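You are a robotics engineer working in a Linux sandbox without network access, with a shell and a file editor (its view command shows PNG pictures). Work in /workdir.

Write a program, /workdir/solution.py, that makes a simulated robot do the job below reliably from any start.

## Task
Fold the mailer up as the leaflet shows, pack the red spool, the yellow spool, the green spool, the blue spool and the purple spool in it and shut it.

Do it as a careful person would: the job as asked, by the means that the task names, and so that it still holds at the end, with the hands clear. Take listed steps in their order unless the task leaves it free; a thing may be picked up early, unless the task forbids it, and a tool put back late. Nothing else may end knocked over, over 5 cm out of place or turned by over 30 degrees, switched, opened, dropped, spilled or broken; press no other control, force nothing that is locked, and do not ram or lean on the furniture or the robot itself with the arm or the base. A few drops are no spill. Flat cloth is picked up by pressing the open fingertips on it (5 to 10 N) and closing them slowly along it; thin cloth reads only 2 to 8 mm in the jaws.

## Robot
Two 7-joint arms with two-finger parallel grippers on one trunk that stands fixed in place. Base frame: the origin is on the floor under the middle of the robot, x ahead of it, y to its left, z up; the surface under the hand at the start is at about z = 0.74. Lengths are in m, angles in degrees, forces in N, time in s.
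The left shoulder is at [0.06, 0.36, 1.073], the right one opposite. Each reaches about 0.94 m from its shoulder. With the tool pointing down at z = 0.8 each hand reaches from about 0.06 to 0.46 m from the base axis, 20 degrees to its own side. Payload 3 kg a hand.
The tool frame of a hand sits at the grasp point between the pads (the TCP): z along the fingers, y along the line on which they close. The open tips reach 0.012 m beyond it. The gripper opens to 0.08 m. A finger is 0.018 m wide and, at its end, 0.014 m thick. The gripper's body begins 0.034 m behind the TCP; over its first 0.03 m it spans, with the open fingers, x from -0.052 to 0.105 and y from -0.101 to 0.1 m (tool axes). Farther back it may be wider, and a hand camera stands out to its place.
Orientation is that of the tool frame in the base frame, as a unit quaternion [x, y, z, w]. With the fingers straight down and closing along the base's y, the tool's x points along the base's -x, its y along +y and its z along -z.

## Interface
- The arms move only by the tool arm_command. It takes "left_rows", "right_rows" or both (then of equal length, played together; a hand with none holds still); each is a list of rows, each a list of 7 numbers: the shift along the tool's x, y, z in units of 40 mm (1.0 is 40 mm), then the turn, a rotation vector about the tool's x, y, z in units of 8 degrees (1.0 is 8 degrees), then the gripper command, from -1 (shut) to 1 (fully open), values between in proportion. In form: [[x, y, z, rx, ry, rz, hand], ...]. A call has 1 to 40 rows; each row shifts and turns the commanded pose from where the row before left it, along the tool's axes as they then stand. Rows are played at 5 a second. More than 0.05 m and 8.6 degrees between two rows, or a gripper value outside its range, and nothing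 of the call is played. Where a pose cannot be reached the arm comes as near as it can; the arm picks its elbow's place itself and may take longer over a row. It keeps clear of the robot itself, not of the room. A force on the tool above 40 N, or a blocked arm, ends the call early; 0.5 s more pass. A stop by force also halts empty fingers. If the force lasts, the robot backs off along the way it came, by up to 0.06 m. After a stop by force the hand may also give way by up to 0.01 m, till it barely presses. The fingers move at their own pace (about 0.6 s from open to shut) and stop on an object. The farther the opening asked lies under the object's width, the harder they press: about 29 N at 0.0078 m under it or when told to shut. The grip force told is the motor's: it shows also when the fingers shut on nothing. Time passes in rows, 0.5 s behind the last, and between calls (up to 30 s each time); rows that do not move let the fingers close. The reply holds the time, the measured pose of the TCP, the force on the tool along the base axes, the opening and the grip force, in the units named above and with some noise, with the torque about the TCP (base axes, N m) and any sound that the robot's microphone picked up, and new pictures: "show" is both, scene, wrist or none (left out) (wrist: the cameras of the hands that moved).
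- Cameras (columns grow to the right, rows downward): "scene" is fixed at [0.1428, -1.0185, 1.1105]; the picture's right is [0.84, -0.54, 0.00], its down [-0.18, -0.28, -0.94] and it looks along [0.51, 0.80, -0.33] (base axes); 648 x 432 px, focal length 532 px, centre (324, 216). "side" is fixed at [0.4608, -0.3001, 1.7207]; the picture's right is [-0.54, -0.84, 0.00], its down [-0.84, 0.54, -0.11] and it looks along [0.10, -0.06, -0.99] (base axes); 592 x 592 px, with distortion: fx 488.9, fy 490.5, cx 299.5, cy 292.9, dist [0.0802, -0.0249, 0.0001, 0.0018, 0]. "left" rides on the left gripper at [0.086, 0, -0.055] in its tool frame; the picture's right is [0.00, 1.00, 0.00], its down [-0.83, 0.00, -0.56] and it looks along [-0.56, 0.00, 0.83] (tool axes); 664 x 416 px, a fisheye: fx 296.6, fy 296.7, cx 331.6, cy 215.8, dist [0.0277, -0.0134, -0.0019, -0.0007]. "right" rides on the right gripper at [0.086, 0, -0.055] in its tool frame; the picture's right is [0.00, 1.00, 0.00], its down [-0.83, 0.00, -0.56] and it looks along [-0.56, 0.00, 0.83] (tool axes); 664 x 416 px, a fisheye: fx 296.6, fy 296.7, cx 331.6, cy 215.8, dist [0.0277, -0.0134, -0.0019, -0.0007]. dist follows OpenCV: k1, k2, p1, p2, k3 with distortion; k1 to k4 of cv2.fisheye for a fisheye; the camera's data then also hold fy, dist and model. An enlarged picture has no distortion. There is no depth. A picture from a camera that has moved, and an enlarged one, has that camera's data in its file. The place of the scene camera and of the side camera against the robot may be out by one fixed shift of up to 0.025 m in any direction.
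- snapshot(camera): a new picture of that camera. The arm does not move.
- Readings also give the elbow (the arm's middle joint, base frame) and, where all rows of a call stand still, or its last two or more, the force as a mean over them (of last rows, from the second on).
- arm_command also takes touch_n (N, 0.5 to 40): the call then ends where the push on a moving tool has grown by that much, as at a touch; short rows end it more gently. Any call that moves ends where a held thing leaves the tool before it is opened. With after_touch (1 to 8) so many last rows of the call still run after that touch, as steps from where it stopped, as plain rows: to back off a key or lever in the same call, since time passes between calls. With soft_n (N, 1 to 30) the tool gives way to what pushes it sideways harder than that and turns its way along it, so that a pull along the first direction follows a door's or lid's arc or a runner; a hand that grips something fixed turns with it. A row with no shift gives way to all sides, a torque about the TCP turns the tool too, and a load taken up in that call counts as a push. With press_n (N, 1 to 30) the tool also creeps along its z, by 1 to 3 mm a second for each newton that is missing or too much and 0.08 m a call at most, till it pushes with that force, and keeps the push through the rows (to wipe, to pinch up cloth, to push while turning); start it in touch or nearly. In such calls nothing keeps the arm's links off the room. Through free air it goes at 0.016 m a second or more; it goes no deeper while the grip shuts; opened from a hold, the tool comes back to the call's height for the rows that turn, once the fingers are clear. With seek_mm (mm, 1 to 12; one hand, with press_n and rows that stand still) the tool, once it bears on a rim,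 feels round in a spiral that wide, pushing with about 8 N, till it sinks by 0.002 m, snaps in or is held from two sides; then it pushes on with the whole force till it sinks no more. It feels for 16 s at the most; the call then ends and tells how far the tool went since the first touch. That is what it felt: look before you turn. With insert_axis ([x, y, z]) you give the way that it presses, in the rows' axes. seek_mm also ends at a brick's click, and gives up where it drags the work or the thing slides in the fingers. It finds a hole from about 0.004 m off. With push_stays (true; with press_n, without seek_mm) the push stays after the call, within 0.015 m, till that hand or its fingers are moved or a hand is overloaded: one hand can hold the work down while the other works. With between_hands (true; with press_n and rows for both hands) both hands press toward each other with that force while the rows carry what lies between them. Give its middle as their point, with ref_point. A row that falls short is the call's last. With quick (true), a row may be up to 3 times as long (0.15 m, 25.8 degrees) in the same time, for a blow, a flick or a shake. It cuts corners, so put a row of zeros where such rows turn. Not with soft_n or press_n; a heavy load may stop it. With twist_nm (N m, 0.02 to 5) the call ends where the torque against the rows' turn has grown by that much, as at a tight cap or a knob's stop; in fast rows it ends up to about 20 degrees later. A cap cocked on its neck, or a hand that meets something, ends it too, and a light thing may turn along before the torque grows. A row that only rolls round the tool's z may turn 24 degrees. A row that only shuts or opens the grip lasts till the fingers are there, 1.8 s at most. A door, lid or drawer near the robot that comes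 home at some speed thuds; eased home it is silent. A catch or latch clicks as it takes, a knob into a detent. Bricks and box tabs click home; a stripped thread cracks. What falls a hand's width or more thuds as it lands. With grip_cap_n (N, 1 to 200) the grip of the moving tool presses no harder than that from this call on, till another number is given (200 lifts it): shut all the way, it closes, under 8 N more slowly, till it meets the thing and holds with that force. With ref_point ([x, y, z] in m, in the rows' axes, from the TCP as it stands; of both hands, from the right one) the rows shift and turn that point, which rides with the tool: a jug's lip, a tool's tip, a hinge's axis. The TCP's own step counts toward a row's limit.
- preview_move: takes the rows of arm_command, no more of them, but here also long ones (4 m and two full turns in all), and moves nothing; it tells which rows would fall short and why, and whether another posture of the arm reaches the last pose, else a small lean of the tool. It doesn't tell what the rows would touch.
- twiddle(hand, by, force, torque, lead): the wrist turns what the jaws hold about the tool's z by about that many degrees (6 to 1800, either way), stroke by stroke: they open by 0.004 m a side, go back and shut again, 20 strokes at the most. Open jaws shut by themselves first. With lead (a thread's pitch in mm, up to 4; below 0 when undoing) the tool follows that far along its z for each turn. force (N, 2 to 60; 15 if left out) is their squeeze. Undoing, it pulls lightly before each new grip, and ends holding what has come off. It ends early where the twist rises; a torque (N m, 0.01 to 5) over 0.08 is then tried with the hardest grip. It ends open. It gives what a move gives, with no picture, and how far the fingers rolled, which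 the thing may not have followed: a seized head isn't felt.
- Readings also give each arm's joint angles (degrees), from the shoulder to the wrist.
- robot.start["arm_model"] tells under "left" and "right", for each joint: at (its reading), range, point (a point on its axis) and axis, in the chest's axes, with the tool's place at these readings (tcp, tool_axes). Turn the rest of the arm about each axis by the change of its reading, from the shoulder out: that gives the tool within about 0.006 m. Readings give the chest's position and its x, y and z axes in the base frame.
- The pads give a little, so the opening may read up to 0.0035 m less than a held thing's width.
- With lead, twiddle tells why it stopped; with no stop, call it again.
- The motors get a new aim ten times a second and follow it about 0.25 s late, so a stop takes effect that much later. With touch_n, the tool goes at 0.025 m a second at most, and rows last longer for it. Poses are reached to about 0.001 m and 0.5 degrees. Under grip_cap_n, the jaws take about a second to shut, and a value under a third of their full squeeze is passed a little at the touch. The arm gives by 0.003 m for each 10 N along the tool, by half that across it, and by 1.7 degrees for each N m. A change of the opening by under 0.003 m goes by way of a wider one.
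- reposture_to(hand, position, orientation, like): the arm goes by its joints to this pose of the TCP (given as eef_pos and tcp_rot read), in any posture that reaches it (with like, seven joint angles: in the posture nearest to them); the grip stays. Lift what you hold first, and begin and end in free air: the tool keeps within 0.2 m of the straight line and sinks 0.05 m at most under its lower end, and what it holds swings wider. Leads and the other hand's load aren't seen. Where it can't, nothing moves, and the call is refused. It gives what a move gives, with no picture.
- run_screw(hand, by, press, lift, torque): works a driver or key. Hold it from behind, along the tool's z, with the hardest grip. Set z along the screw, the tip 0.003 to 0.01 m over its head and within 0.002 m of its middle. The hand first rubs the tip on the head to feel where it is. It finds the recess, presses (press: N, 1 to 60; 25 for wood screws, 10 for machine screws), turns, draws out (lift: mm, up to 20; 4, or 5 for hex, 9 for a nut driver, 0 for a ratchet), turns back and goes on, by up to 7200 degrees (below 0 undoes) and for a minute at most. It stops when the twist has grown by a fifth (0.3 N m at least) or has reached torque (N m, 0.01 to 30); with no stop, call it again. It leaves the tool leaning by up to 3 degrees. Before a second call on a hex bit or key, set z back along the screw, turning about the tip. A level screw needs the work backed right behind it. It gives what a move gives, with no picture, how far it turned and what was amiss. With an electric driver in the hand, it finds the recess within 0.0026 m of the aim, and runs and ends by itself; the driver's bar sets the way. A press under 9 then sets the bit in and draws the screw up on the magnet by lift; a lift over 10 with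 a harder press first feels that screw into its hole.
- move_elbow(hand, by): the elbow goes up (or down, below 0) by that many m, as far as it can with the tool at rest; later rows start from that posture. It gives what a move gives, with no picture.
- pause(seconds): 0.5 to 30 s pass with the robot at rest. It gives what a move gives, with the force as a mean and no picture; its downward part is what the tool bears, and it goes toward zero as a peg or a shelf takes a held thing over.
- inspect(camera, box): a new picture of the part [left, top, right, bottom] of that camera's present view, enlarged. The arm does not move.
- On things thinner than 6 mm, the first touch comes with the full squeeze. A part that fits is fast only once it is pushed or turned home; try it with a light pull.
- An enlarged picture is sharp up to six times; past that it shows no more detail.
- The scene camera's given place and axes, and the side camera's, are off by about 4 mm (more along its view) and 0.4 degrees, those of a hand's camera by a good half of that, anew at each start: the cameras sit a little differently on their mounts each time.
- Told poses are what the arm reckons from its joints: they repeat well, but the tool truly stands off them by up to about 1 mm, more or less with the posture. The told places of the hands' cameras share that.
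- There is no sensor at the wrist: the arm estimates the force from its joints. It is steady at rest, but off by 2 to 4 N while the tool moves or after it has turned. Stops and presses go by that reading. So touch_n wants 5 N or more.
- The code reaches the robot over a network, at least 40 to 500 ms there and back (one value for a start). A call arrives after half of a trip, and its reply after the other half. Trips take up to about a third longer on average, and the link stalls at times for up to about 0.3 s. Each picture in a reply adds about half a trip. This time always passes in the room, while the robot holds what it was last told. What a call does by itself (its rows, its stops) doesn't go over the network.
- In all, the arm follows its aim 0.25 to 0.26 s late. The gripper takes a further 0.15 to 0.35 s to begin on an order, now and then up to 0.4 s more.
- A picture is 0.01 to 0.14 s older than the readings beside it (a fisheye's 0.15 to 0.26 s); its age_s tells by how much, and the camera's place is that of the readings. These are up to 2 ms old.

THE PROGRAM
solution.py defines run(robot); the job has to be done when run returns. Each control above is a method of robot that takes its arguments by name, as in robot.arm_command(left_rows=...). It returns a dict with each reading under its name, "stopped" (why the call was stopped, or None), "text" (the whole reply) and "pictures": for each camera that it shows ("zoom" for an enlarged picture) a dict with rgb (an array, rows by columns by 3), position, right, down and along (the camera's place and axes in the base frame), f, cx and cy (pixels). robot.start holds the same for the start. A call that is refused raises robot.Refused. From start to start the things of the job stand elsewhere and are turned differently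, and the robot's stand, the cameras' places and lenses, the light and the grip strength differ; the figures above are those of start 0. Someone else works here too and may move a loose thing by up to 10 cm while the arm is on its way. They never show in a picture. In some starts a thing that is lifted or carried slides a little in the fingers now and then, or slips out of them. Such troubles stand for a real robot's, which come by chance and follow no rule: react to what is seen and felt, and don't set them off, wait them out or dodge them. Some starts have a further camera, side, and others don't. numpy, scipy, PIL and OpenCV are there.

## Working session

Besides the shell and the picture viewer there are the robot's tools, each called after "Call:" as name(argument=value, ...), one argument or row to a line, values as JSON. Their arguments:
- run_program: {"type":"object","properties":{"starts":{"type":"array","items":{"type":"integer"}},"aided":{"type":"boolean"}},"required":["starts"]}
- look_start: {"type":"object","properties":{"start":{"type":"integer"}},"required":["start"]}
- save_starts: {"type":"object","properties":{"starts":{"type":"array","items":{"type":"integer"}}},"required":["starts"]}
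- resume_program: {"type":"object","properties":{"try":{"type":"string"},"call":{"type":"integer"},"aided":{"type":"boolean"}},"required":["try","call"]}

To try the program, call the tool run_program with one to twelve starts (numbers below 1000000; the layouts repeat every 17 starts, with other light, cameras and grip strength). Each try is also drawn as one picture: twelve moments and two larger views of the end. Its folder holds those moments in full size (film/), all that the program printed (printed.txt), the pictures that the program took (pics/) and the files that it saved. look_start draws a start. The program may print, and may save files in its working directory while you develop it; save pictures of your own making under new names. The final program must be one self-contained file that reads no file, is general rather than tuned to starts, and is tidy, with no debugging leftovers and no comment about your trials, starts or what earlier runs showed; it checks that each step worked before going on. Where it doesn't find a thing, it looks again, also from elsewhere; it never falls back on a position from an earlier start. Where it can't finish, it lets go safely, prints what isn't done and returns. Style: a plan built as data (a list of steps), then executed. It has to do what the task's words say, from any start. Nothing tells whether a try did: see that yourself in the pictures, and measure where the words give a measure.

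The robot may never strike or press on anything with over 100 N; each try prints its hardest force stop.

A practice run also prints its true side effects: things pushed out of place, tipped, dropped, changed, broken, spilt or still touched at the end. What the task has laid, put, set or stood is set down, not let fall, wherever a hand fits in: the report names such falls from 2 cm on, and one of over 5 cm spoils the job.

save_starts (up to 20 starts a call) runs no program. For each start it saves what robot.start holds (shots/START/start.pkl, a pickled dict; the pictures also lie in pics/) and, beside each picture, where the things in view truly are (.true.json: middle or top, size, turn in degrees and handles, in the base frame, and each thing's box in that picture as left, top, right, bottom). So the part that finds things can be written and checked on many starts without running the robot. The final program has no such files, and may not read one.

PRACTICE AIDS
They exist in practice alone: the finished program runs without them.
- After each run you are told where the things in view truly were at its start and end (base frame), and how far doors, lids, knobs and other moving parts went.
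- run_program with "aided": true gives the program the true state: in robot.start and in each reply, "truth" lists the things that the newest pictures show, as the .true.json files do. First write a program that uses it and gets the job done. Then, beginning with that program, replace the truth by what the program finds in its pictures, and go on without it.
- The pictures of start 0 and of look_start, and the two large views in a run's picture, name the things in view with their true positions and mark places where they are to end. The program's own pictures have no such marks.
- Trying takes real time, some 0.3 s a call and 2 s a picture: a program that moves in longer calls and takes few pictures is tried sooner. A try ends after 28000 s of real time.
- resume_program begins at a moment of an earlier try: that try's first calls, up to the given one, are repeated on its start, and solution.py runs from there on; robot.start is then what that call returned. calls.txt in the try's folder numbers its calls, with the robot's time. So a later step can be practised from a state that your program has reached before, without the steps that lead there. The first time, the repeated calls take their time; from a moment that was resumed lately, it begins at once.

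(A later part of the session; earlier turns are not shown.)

```bash
cd /workdir && cat src/fold.py
```

```text
# ---------------------------------------------------------------- folding the tray

OVER_TRAY, OVER_LID = 65, 215         # safe heights for the fingertips
SKIM = 0.4                            # a fingertip that pushes the card's edge stays this far off the table
UNWOUND, ELBOW_OUT = [0, 0, 0, 160, 0, 20, -80], [-65, 50, 75, 145, -70, 42, -28]    # postures of the right arm


def unwind_wrist(job):
    """Work near the right shoulder can turn that wrist over, which shortens the arm's reach."""
    arms = job.arms
    if abs(arms.twist()) > 105:
        arms.travel({"left": ASIDE["left"]}, OVER_TRAY)
        arms.travel({"right": aim((380, -340, 130), 90, (-12, 0))}, 130)
        arms.reposture(UNWOUND)


def hold(job, hand, x, y, other, lean=12):
    """Press the card on the table with one hand, while the other hand goes to the aim other.

    The right elbow is swung out for this, so that the left wrist gets past that forearm.
    """
    arms, s = job.arms, SIDE[hand]

    def at(z, pace, lean=lean):
        return job.frame.aim((s * x, y, z), 90 * s, (lean * s, 0), pace=pace, contact=(FINGER_HALF * s, 0))

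    arms.travel({hand: at(105, FAST, 12), OTHER[hand]: job.frame.aim((-s * 150, 0, 105), -90 * s)}, OVER_TRAY)
    if hand == "right" and arms.twist() > -45:
        arms.reposture(ELBOW_OUT)
    job.look(*HANDS)
    arms.travel({hand: at(7, BRISK), OTHER[hand]: other}, 0)
    arms.go(hand, at(0, CREEP), at(-5, SLOW))


def fold_side(job, hand):
    """Catch the side's edge with a fingertip, lift it, then get under it and push it well past upright."""
    arms, s, name, length = job.arms, SIDE[hand], hand + " side", 45

    def at(out, z, pace=EASY):
        lean = s * np.interp(out, [-14, 5], [12, 0]), 0
        return job.frame.aim((s * (91.5 + out), 0, z), 90 * s, lean, pace=pace, contact=(-s * FINGER_HALF, 0))

    hold(job, OTHER[hand], 55, 0, at(length + 7, OVER_TRAY, FAST))
    job.look(hand, loose=[name])
    if job.angles[name] < 15:
        level, bite = arms.feel_table({hand: at(length + 6, 0)})[hand] + SKIM, length - 5
        arms.go(hand, *[at(length + 6, level)] * 2,
                *(at(bite * cos(a), bite * sin(a) + level, SLOW) for a in (0, *range(0, 56, 5))),
                *(at((length + 5) * cos(a), length * sin(a) - 5) for a in (43, 27)))
    arms.go(hand, at(length + 5, 3),
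            *(at((length - 2) * cos(a), length * sin(a) - 10) for a in range(20, 91, 10)),
            *(at(35 * cos(a) + 1.4 * sin(a), 1.4 + 35 * sin(a) - 1.4 * cos(a)) for a in np.linspace(97, 142, 7)))
    arms.wait(4)
    arms.go(hand, *(at(35 * cos(a), 35 * sin(a)) for a in (120, 100, 80, 50)), at(15, 150, FAST))
    job.look(hand, loose=[name], expect={name: 79})
    job.require(job.angles[name] > 40, f"the {name} doesn't stand")


# How an ear is swept: its end of the side, where the finger pushes it, how far the hand turns with it, its last lean
# outward, its first and last lean toward the lid, how far it is swept at each try, and the least angle it may rest at.
Sweep = namedtuple("Sweep", "end radius z follow outward leans angles least")
SWEEPS = {"back": Sweep(1, 43, 18, 0, 0, (0, 12), (165, 167, 169), 76),
          "front": Sweep(-1, 33, 14, 50, 15, (8, -4), (113, 120, 127), 63)}


def fold_ears(job, hand):
    """Sweep a side's two ears round their corners, pushing low down so that the side stays upright."""
    arms, s = job.arms, SIDE[hand]
    ears = {f"{hand} {end} ear": sweep for end, sweep in SWEEPS.items()}

    def at(sweep, a, z=None, pace=EASY):
        e, turned = sweep.end, np.clip(a, 0, sweep.follow)
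        inward, outward = sweep.radius * sin(a) - 1.4 * cos(a), sweep.radius * cos(a) + 1.4 * sin(a)
        corner = turn(s * e * turned * UP) @ [s * FINGER_HALF * np.clip((a - turned - 90) / 20, -1, 1), -e * FINGER, 0]
        lean = s * np.interp(a, [70, 130], [13, sweep.outward]), np.interp(a, [45, 95], sweep.leans)
        return job.frame.aim((s * (91.5 - inward), e * (63.2 + outward), z or sweep.z), s * (90 + e * turned), lean,
                             pace=pace, contact=corner[:2])

    beside = job.frame.aim((s * 115, 0, 95), s * 90)
    hold(job, OTHER[hand], 68, 0, beside)
    for tries in range(4):
        view = job.view(hand)
        job.locate([view])
        job.angles.update({name: trace_ear(view, job.state(), name) for name in ears})
        to_do = [sweep for name, sweep in ears.items() if job.angles[name] < sweep.least]
        if not to_do:
            return
        job.require(tries < 3, "an ear springs back")
        for sweep in to_do:
            arms.travel({hand: at(sweep, -27, pace=BRISK)}, 72)
            arms.go(hand, *(at(sweep, a) for a in np.linspace(0, sweep.angles[tries], 8)))
            arms.wait(2)
            arms.go(hand, *(at(sweep, a) for a in np.linspace(sweep.angles[tries], 45, 5)[1:]), at(sweep, 45, 72, FAST))
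        arms.go(hand, beside)


def lift_front(job):
    """Lift the blank's front edge with a fingertip, so that it stays off the table."""
    arms = job.arms

    def at(out, z, pace=SLOW):
        return job.frame.aim((-20, -66.5 - out, z), -90, pace=pace, contact=(0, FINGER))

    hold(job, "right", 76, 30, at(115, OVER_TRAY, FAST), lean=4)
    for strokes in range(5):
        job.look("left", loose=["front wall", "wall top"])
        length, slope = job.front_edge()
        if slope > 11:
            return
        job.require(strokes < 4, "the front wall lies flat")
        level = arms.feel_table({"left": at(length + 6, 0)})["left"] + SKIM
        arc = [(90.5 - 0.05 * a, max(a, slope - 4)) for a in (0, *range(0, 61, 3))]
        arms.go("left", *[at(length + 6, level)] * 2,
                *(at(r * cos(a), r * sin(a) + level, 6 if a else SLOW) for r, a in arc),
                *(at((length + 8) * cos(a), length * sin(a) - 5, EASY) for a in (50, 35, 20)), at(115, OVER_TRAY, FAST))
        job.angles.update({"front wall": 20, "wall top": 8})


def astride_front(job, y, z, opening, pace=SLOW, lean=(0, 0)):
    """The left hand's aim with the pad of its outer finger at y and z."""
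    return job.frame.aim((-6, y, z), -90, lean, opening, pace, contact=(0, -opening / 2))


def has_front(arms):
    return 7 < arms.opening("left") < 11.5


def roll_front(job):
    """Curl the front over the ears with one finger, and pinch the inner wall against the outer one.

    The front is bent to a hook first, and pressed level before it is quite upright: else it throws the ears inward.
    """
    arms = job.arms

    def leading(y, z, pace=8):
        return astride_front(job, y - FINGER - 42, z, 42, pace)

    hold(job, "right", 75, 108, leading(-180, OVER_TRAY, FAST))
    job.look("left")
    length, slope = job.front_edge()
    y, z = -66.5 - length * cos(slope), max(length * sin(slope) - 11, 2)
    curl = (y, z), (-138, 38), (-121, 50), (-105, 56), (-84, 65), (-61, 67), (-45, 62)
    arms.travel({"left": leading(y - 15, z, BRISK)}, 0)
    arms.go("left", *(leading(*point) for point in curl if point[0] >= y))
    job.look(*HANDS, expect={"front wall": 82, "wall top": 54, "inner wall": max(job.angles["inner wall"], 12),
                             "left front ear": 94, "right front ear": 94})
    arms.go("left", leading(-37, 52, SLOW), leading(-36, 45, SLOW), astride_front(job, -73, 44, 38))
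    pinch_front(job)


def pinch_front(job):
    """With one finger behind the front wall, push the inner wall down with the other, and shut the jaws on both."""
    arms = job.arms
    down = (-72, 40, 38), (-68.5, 30, 38), *[(-68.5, 26, 31)] * 4, (-68, 7, 31)
    pinch = *[(-69, 7, 24)] * 3, *[(-64, 7, 0)] * 4
    for _ in range(5):
        path = down + pinch if arms.opening("left") > 27 else pinch
        arms.go("left", *(astride_front(job, *point) for point in path))
        if has_front(arms):
            return
    raise Trouble("the inner wall isn't rolled in")


def catch_front(job):
    """Get the rolled front back into the jaws, after it has sprung open."""
    path = (-112, 75, 80), (-112, 28, 80), (-90, 35, 80), (-69, 41, 80), *[(-69, 42, 38)] * 5
    aims = [astride_front(job, *point, 8, (0, -15)) for point in path]
    hold(job, "right", 75, 108, changed(aims[0], pace=FAST))
    job.arms.go("left", *aims)
    pinch_front(job)


def seat_front(job):
    """Work the tabs into their slots: the jaws pinch and ease the wall by turns, and the palm's edge bears on it."""
    arms = job.arms
    if not has_front(arms):
        catch_front(job)
    y = job.frame.from_base(arms.measured("left")[:3])[1] - 1

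    def bearing(z, opening, pace=CREEP):
        return job.frame.aim((-10, y, z), -90, (-10, 0), opening, pace)

    def above(z, opening, pace):
        return job.frame.aim((-10, y, z), -90, opening=opening, pace=pace)

    arms.go("left", *[changed(arms.aim["left"], opening=11)] * 4, bearing(9, 11), bearing(-2, 11))
    for pinch in (7, 5.5) * 4:
        arms.go("left", *[bearing(-2, pinch)] * 5, *(bearing(z, pinch) for z in (7, 7, -5, -2)), *[bearing(-2, 10.5)] * 4)
        if arms.heard_tabs():
            break
    arms.go("left", *[bearing(4, 30, SLOW)] * 3, above(OVER_TRAY, 30, BRISK))
    if not arms.heard_tabs():
        arms.go("left", above(110, 30, FAST))
        job.look("left", loose=["front wall"], expect={"front wall": 50, "wall top": 51, "inner wall": 60})
        job.require(job.angles["front wall"] > 75, "the front has sprung open")
    arms.go("left", *[above(OVER_TRAY, 0, FAST)] * 3, above(54, 0, EASY), above(38, 0, SLOW))
    arms.go("left", above(OVER_TRAY, 0, EASY))
    job.require(arms.heard_tabs(), "the tabs haven't clicked home")


# ---------------------------------------------------------------- folding the lid

def raise_lid(job):
    """Tip the tray by its front wall, so that a finger gets under the lid, and swing the lid up.

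    Where that hand lacks room behind the lid, the tray is drawn forward first.
    """
    arms = job.arms

    def wall(z, opening=0, tilt=0, pace=SLOW):
        point = -40, -67.9 + 4.8 * cos(tilt) - z * sin(tilt), z * cos(tilt) + 4.8 * sin(tilt)
        return job.frame.aim(point, -90, (0, -tilt), opening, pace)

    def under(a, x=56, pace=20):
        point = x, 66.5 + 180 * cos(a) + FINGER * min(1, a / 50), 180 * sin(a)
        return job.frame.aim(point, 90, (38, 0), pace=pace, contact=(-FINGER_HALF, 0))

    arms.travel({"left": wall(70, 34, pace=FAST), "right": under(35, 112, FAST)}, OVER_TRAY)
    job.look("left")
    arms.travel({"left": wall(8, 34, pace=BRISK)}, 0)
    arms.go("left", wall(5, 34), *[wall(5)] * 5)
    room = room_from(job.cluttered)[cell_of(job.frame.to_base((170, 250, 0)))]
    job.frame = job.frame.shifted(0, -np.clip(55 - room, 0, 25))
    arms.move({"left": [wall(5)], "right": [under(17, 112, EASY)]})
    arms.trim("right")
    arms.go("left", *(wall(5, tilt=a) for a in np.linspace(0, 17, 9)))
    arms.go("right", under(17, pace=EASY))
    arms.move({"right": [under(a) for a in np.linspace(18, 32, 9)],
               "left": [*(wall(5, tilt=a) for a in np.linspace(17, 0, 9)), wall(-5)]})
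    arms.go("right", *(under(a) for a in range(35, 111, 5)))
    arms.wait(2.5)
    arms.go("right", *(under(a) for a in range(100, 44, -11)), under(45, 170, FAST))
    arms.go("left", wall(5), *[wall(5, 34)] * 3, wall(70, 34, pace=BRISK))
    view_lid(job, expect={"back wall": 44, "lid": 8})
    job.require(job.angles["back wall"] > 28, "the back wall isn't up")


def view_lid(job, *loose, expect=()):
    """Look at the open box from both sides."""
    job.arms.travel({hand: job.frame.aim((SIDE[hand] * 170, 70, OVER_LID), SIDE[hand] * 50, opening=60)
                     for hand in HANDS}, 0)
    job.look(*HANDS, loose=["back wall", "lid", *loose], expect=expect)


def lid_axes(back, lid):
    """The middle of the lid's hinge, the way out along the lid, and the way its inside faces."""
    out = np.array([0, cos(back + lid), sin(back + lid)])
    return np.array([0, 66.5 + 45.5 * cos(back), 1.4 + 45.5 * sin(back)]), out, np.cross(ACROSS, out)


class Fold(namedtuple("Fold", "frame point along out inward slant yaw")):
    """A crease in the air: a point of it, its direction, the way out along the flat panel and the way it folds."""

    def aim(self, angle, radius, opening, ahead=0.0, pace=EASY):
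        """Jaws astride the panel as it stands at this angle, reaching in at a slant from the crease's end."""
        panel = self.out * cos(angle) + self.inward * sin(angle)
        normal = self.inward * cos(angle) - self.out * sin(angle)
        z = -self.along * cos(self.slant) - panel * sin(self.slant)
        x = panel * cos(self.slant) - self.along * sin(self.slant)
        tip = self.frame.to_base(self.point + radius * panel + ahead * normal)
        return aim_along(tip, self.frame.axes @ np.c_[x, np.cross(z, x), z], self.yaw, opening, pace)

    def swing(self, start, end):
        return [self.aim(a, 26, 0) for a in np.linspace(start, end, abs(end - start) // 7 + 2)[1:]]


def fold_wings_and_flap(job):
    """Crease the wings and the flap, one hand at a time, while the other hand steadies the lid by a wing."""
    arms = job.arms
    hinge, out, inward = lid_axes(job.angles["back wall"], job.angles["lid"])
    wings = {hand: Fold(job.frame, hinge + 80 * out + 87 * s * ACROSS, out, s * ACROSS, inward, 55, 30 * s)
             for hand, s in SIDE.items()}
    flap = Fold(job.frame, hinge + 123 * out + 48 * ACROSS, ACROSS, out, inward, 55, -20)

    def take(wing, a):
        return [wing.aim(a, 70, 60, pace=FAST), wing.aim(a, 48, 60), wing.aim(a, 26, 60), *[wing.aim(a, 26, 0)] * 5]

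    def press_on_lid(wing):
        """The jaws narrow on their way in, so that the wing can't stand between them as a strut."""
        return [wing.aim(0, 55, 38, 2, FAST), wing.aim(0, 25, 38, 2), wing.aim(0, -4, 38, 2, 6),
                wing.aim(0, -16, 22, 1, 2.5), *[wing.aim(0, -16, 0, 1.5)] * 5]

    def leave(wing):
        return [*[wing.aim(0, -16, 38, 2)] * 3, wing.aim(0, 55, 38, 2)]

    to_do = {hand: round(job.angles[hand + " wing"]) for hand in ("right", "left") if job.angles[hand + " wing"] < 80}
    arms.move({hand: take(wing, to_do[hand]) if hand in to_do else press_on_lid(wing) for hand, wing in wings.items()})
    job.require(min(map(arms.opening, HANDS)) > 1, "a wing isn't in the jaws")
    for hand, resting in to_do.items():
        wing = wings[hand]
        arms.go(hand, *wing.swing(resting, 112))
        arms.wait(2)
        arms.go(hand, *wing.swing(112, 66), *[wing.aim(66, 26, 25)] * 3, wing.aim(66, 55, 25),
                *(wing.aim(a, 55, 38, 2) for a in np.linspace(66, 0, 10)[1:]))
        arms.go(hand, *press_on_lid(wing))
        job.require(3.2 < arms.opening(hand) < 9, "a wing doesn't lie on the lid")
        job.angles[hand + " wing"] = 102
    over, resting = changed(leave(wings["right"])[-1], pace=FAST), round(job.angles["flap"])
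    over[:3] += 95 * job.frame.axes @ out
    arms.go("right", *leave(wings["right"]), over, flap.aim(0, 62, 44, pace=FAST), flap.aim(resting, 62, 44),
            flap.aim(resting, 26, 44), *[flap.aim(resting, 26, 0)] * 5)
    job.require(arms.opening("right") > 1, "the flap isn't in the jaws")
    arms.go("right", *flap.swing(resting, 104))
    job.angles["flap"] = 54
    arms.go("right", *flap.swing(104, 55))
    arms.go("left", *leave(wings["left"]))
    arms.go("right", *[flap.aim(55, 26, 25)] * 3, flap.aim(55, 75, 25))
    view_lid(job, "flap")
    job.require(job.angles["flap"] > 35, "the flap doesn't stay folded")


# ---------------------------------------------------------------- shutting

def is_shut(job):
    return job.angles["back wall"] + job.angles["lid"] > 175


def shut(job):
    """Swing the lid over with the right hand, tuck the flap in with the left, and press the lid home."""
    arms, jaw_line = job.arms, np.array([-sin(15), cos(15)])

    def behind(back, lid, along, pace=EASY, opening=80):
        """The front finger against the outside of the lid."""
        hinge, out, inward = lid_axes(back, lid)
        return job.frame.aim(hinge + along * out - 3 * inward + 32 * ACROSS, 105, 25 * jaw_line, opening, pace,
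                             contact=-(opening / 2 + FINGER) * jaw_line)

    def astride(ajar, gap, above=0, pace=SLOW):
        """The front finger on the lid, the rear finger gap behind the back wall."""
        z = 48.4 + (68.5 - gap) * np.tan(np.radians(ajar)) + above
        return job.frame.aim((29, gap, z), 105, 25 * jaw_line, 80, pace, contact=-40 * jaw_line)

    def steady(z, pace, y=-68):
        return job.frame.aim((-108, y, z), 0, (0, -37), 80, pace)

    def tuck(ajar, droop, along=27, pace=SLOW):
        y = 66.5 - 123 * cos(ajar) - along * cos(droop) - 1.4 * sin(droop)
        z = 46.9 + 123 * sin(ajar) - along * sin(droop) + 1.4 * cos(droop)
        return job.frame.aim((-15, y, z), 0, (0, -23), 76, pace, contact=(0, FINGER_HALF))

    def in_front(y, z, pace=FAST):
        return job.frame.aim((-15, y, z), 0, (0, -23), 76, pace)

    view_lid(job)
    if is_shut(job):
        return
    job.require(job.angles["lid"] < 35, "the lid has sprung open, and is bent too far to clear the ears")
    resting = job.angles["back wall"], job.angles["lid"], 110
    start = behind(*resting, FAST, 0)
    start[:3] += job.frame.axes @ [0, 32, 0]
    arms.travel({"right": changed(start, z=OVER_LID), "left": steady(56, BRISK)}, 85)
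    arms.go("left", steady(40, SLOW))
    arms.go("right", start, *(behind(*stage, 20, 0) for stage in np.linspace(resting, (85, 14, 97), 7)),
            *[behind(85, 14, 97, FAST)] * 3, *(behind(90, lid, 90) for lid in np.linspace(15, 53, 8)))
    arms.go("left", steady(52, SLOW, -72), steady(60, BRISK, -110), in_front(-112, 75))
    arms.trim("left")
    job.look("left", expect={"back wall": 91, "lid": 50})
    arms.go("right", astride(30, 4))
    for _ in range(4):
        arms.move({"left": [in_front(-112, 75)], "right": [astride(20, 4), astride(20, 0)]})
        spring = arms.force("right")[2]
        arms.go("left", tuck(21, 0, 42, EASY), *(tuck(21, droop) for droop in range(5, 96, 15)))
        arms.move({"left": [tuck(17, 98, 25), tuck(13, 102, 19)], "right": [astride(16, 0), astride(11, 0)]})
        arms.go("left", in_front(-100, 60, EASY))
        arms.go("right", astride(10, 3), astride(3, 3))
        if arms.force("right")[2] < spring + 15:    # else the flap stands on the front wall
            arms.go("right", astride(0, 4, -2))
            arms.wait(3)
        if arms.force("right")[2] < spring + 6.5:    # else it lies over that wall
            break
    arms.go("right", astride(0, 6, 10), astride(0, 10, 70, BRISK))
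    view_lid(job, expect={"back wall": 88, "lid": 92, "flap": 88})
    job.require(is_shut(job), "the lid stands ajar")
```

```bash
cd /workdir && cat lg; ./lg 078_start313 | head -60
```

```text
#!/bin/bash
cat $(ls -d /workdir/runs/${1}* | tail -1)/log.txt | sed 's/  */ /g; s/\[ /[/g; s/\. / /g; s/\.\]/]/g'
## find the things 0 0
 mounts [0.8 -3 0.1 0 -0.1 -0.1] [-0.8 -0.7 -0.4 0.1 0.1 0.1] err [1.8 1.4 0 ]
## bring the blank between the hands 6 5
 .7 14s 529,-430,9 t0 | [-334 125 290] F[2 1 1] o80.0 g0 j-6 | [197 31 215] F[-1 -1 -3] o70.0 g0 j4
 .8 16s 529,-430,9 t0 | [-264 123 76] F[1 -2 1] o64.0 g0 j-6 | [197 31 215] F[-2 -2 -3] o70.0 g0 j3
 spools l purple[-0.6 4.7]
 .10 20s 529,-430,9 t0 | [-266 124 6] F[1 -0 1] o36.7 g37 j-6 | [197 31 215] F[-1 -2 -3] o70.0 g0 j3
 .11 22s 529,-430,9 t0 | [-421 115 38] F[1 1 3] o36.7 g37 j-5 | [197 31 215] F[-2 -1 -3] o70.0 g0 j3
 .12 23s 529,-430,9 t0 | [-421 115 6] F[2 0 3] o36.7 g37 j-5 | [197 31 215] F[-1 -2 -3] o70.0 g0 j3
 .13 26s 529,-430,9 t0 | [-421 115 74] F[1 1 1] o44.7 g0 j-5 | [197 31 215] F[-1 -2 -2] o70.0 g0 j3
 .14 27s 529,-430,9 t0 | [-421 115 89] F[1 1 1] o69.8 g0 j-4 | [197 31 215] F[-1 -1 -2] o70.0 g0 j3
 spools l purple[-1.1 3.9]
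 .16 30s 529,-430,9 t0 | [-421 115 89] F[1 -0 2] o69.8 g0 j-4 | [197 31 215] F[-1 -2 -2] o70.0 g0 j3
 .17 32s 529,-430,9 t0 | [-185 -18 76] F[1 1 0] o63.8 g0 j-7 | [197 30 215] F[-1 -1 -2] o70.0 g0 j3
 spools l blue[-0.3 4.3]
 .19 36s 529,-430,9 t0 | [-185 -20 6] F[2 -1 1] o36.5 g37 j-8 | [197 31 215] F[-0 -1 -0] o70.0 g0 j3
 .20 38s 529,-430,9 t0 | [-452 -26 38] F[3 1 1] o36.5 g37 j-8 | [197 31 215] F[-1 -1 0] o70.0 g0 j3
 .21 40s 529,-430,9 t0 | [-451 -27 5] F[5 0 5] o36.5 g37 j-9 | [197 31 215] F[-1 -1 0] o70.0 g0 j3
 .22 43s 529,-430,9 t0 | [-452 -26 74] F[1 1 1] o44.5 g0 j-6 | [197 31 215] F[-1 -0 -0] o70.0 g0 j3
 .23 44s 529,-430,9 t0 | [-452 -26 89] F[4 1 0] o69.5 g0 j-5 | [197 31 215] F[-2 0 -1] o70.0 g0 j3
 spools l blue[-0.3 4.1]
 .25 48s 529,-430,9 t0 | [-706 84 213] F[2 -1 2] o69.5 g0 j0 | [197 31 215] F[-1 0 -1] o70.0 g0 j3
 .26 50s 529,-430,9 t0 | [-706 84 213] F[1 -0 2] o69.5 g0 j0 | [135 -197 76] F[-2 -1 -2] o64.0 g0 j5
 spools r yellow[0.5 -0.9] red[-1.5 1.1]
 .28 54s 529,-430,9 t0 | [-706 84 213] F[1 -0 2] o69.5 g0 j0 | [139 -196 6] F[-2 -1 -2] o36.5 g36 j18
 .29 56s 529,-430,9 t0 | [-706 84 213] F[3 -1 3] o69.5 g0 j0 | [176 -81 37] F[-1 -1 -3] o36.5 g37 j11
 .30 58s 529,-430,9 t0 | [-706 84 213] F[2 -0 1] o69.5 g0 j0 | [177 -82 6] F[-0 -2 2] o36.5 g37 j13
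 .31 60s 529,-430,9 t0 | [-706 84 212] F[2 1 2] o69.5 g0 j0 | [176 -81 74] F[-3 -1 -1] o44.5 g0 j8
 .32 61s 529,-430,9 t0 | [-706 84 213] F[2 1 2] o69.5 g0 j0 | [176 -81 89] F[-2 -2 -1] o69.5 g0 j7
 spools r yellow[-0.7 -0.5] red[1.3 0.5]
 TEXT left hand out of reach, approached as far as the arm can: row 18 (row 18: the arm would meet the other arm; short by 0.006 m and 0.0 degrees)
 .34 66s 529,-430,9 t0 | [-112 -142 92] F[2 1 2] o0.0 g29 j-14 | [104 -140 90] F[-2 2 -1] o0.0 g29 j1
TROUBLE Couldn't bring the blank between the hands: a pose is out of reach [('bring_blank', 1307), ('slide', 1268), ('travel', 219), ('move', 188), ('play', 1606), ('play', 206)]
 .35 70s 529,-430,9 t0 | [-112 -141 172] F[3 1 1] o70.0 g0 j-5 | [104 -140 89] F[-2 2 -0] o0.0 g29 j1
 .36 73s 529,-430,9 t0 | [-112 -141 172] F[2 1 3] o70.0 g0 j-5 | [103 -140 170] F[-3 -2 -2] o70.0 g0 j-2
 .37 75s 529,-430,9 t0 | [-112 -141 172] F[2 -0 3] o70.0 g0 j-5 | [197 31 214] F[-4 -2 -2] o70.0 g0 j2
 .38 80s 529,-430,9 t0 | [-706 84 213] F[3 -0 -0] o70.0 g0 j-3 | [197 31 214] F[-2 -3 -1] o70.0 g0 j2
 .39 83s 529,-430,9 t0 | [-382 -51 290] F[3 -3 1] o80.0 g0 j-0 | [30 -136 290] F[-1 -0 -1] o80.0 g0 j1
 .42 86s 529,-430,9 t0 | [-335 125 290] F[2 0 3] o80.0 g0 j-5 | [141 70 289] F[-1 0 -3] o80.0 g0 j0
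 look44 lrlr 0.99 err [1.9 1.2 0 ] 531,-429,9 
 TEXT left hand out of reach, approached as far as the arm can: row 12 (row 12: the arm would meet the other arm; short by 0.009 m and 0.0 degrees)
 .45 97s 529,-430,9 t0 | [-111 -134 94] F[2 2 2] o0.0 g26 j-14 | [103 -141 90] F[-3 0 -1] o0.0 g29 j2
TROUBLE Couldn't bring the blank between the hands: a pose is out of reach [('bring_blank', 1307), ('slide', 1268), ('travel', 219), ('move', 188), ('play', 1606), ('play', 206)]
 .46 100s 529,-430,9 t0 | [-111 -135 173] F[3 2 3] o79.8 g0 j-13 | [103 -141 90] F[-3 -1 -2] o0.0 g29 j2
 .47 103s 529,-430,9 t0 | [-111 -135 174] F[3 1 2] o79.8 g0 j-13 | [103 -141 170] F[-3 -0 -0] o80.0 g0 j-3
 .48 106s 529,-430,9 t0 | [-111 -135 174] F[2 -0 3] o79.8 g0 j-13 | [197 31 216] F[-1 -1 -0] o70.0 g0 j2
 .49 110s 529,-430,9 t0 | [-707 81 213] F[2 1 1] o69.8 g0 j-0 | [198 31 216] F[-2 -2 -0] o70.0 g0 j2
 .50 113s 529,-430,9 t0 | [-381 -49 288] F[1 -1 1] o79.8 g0 j-2 | [29 -136 289] F[1 -0 1] o80.0 g0 j0
 .53 117s 529,-430,9 t0 | [-334 125 290] F[3 1 4] o79.8 g0 j-12 | [143 70 290] F[-2 -0 -0] o80.0 g0 j1
 look55 lrlr 0.99 err [2 1 -0] 531,-429,9 
 TEXT left hand out of reach, approached as far as the arm can: row 12 (row 12: the arm would meet the other arm; short by 0.009 m and 0.0 degrees)
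 .56 128s 529,-430,9 t0 | [-109 -134 96] F[2 -1 3] o0.0 g29 j-22 | [102 -140 89] F[-3 -1 -0] o0.0 g27 j1
TROUBLE Couldn't bring the blank between the hands: a pose is out of reach [('bring_blank', 1307), ('slide', 1268), ('travel', 219), ('move', 188), ('play', 1606), ('play', 206)]
 .57 133s 529,-430,9 t0 | [-109 -134 175] F[1 2 4] o80.0 g0 j-20 | [102 -140 89] F[-2 -1 -0] o0.0 g27 j1
 .58 136s 529,-430,9 t0 | [-110 -134 175] F[2 1 4] o80.0 g0 j-20 | [102 -140 169] F[-2 -1 -0] o79.8 g0 j-4
 .59 139s 529,-430,9 t0 | [-110 -134 175] F[2 2 2] o80.0 g0 j-20 | [198 29 215] F[-2 -0 0] o69.8 g0 j3
 .60 143s 529,-430,9 t0 | [-705 84 213] F[2 1 2] o70.0 g0 j2 | [197 29 215] F[-2 1 -1] o69.8 g0 j3
 .61 146s 529,-430,9 t0 | [-381 -49 288] F[1 -0 2] o80.0 g0 j-2 | [30 -135 290] F[-1 -1 -2] o79.8 g0 j1
 .64 150s 529,-430,9 t0 | [-336 125 289] F[1 -0 3] o80.0 g0 j-20 | [143 69 290] F[-0 -2 -1] o79.8 g0 j1
 look66 lrlr 1.00 err [1.9 1.2 -0 ] 531,-429,9 
```

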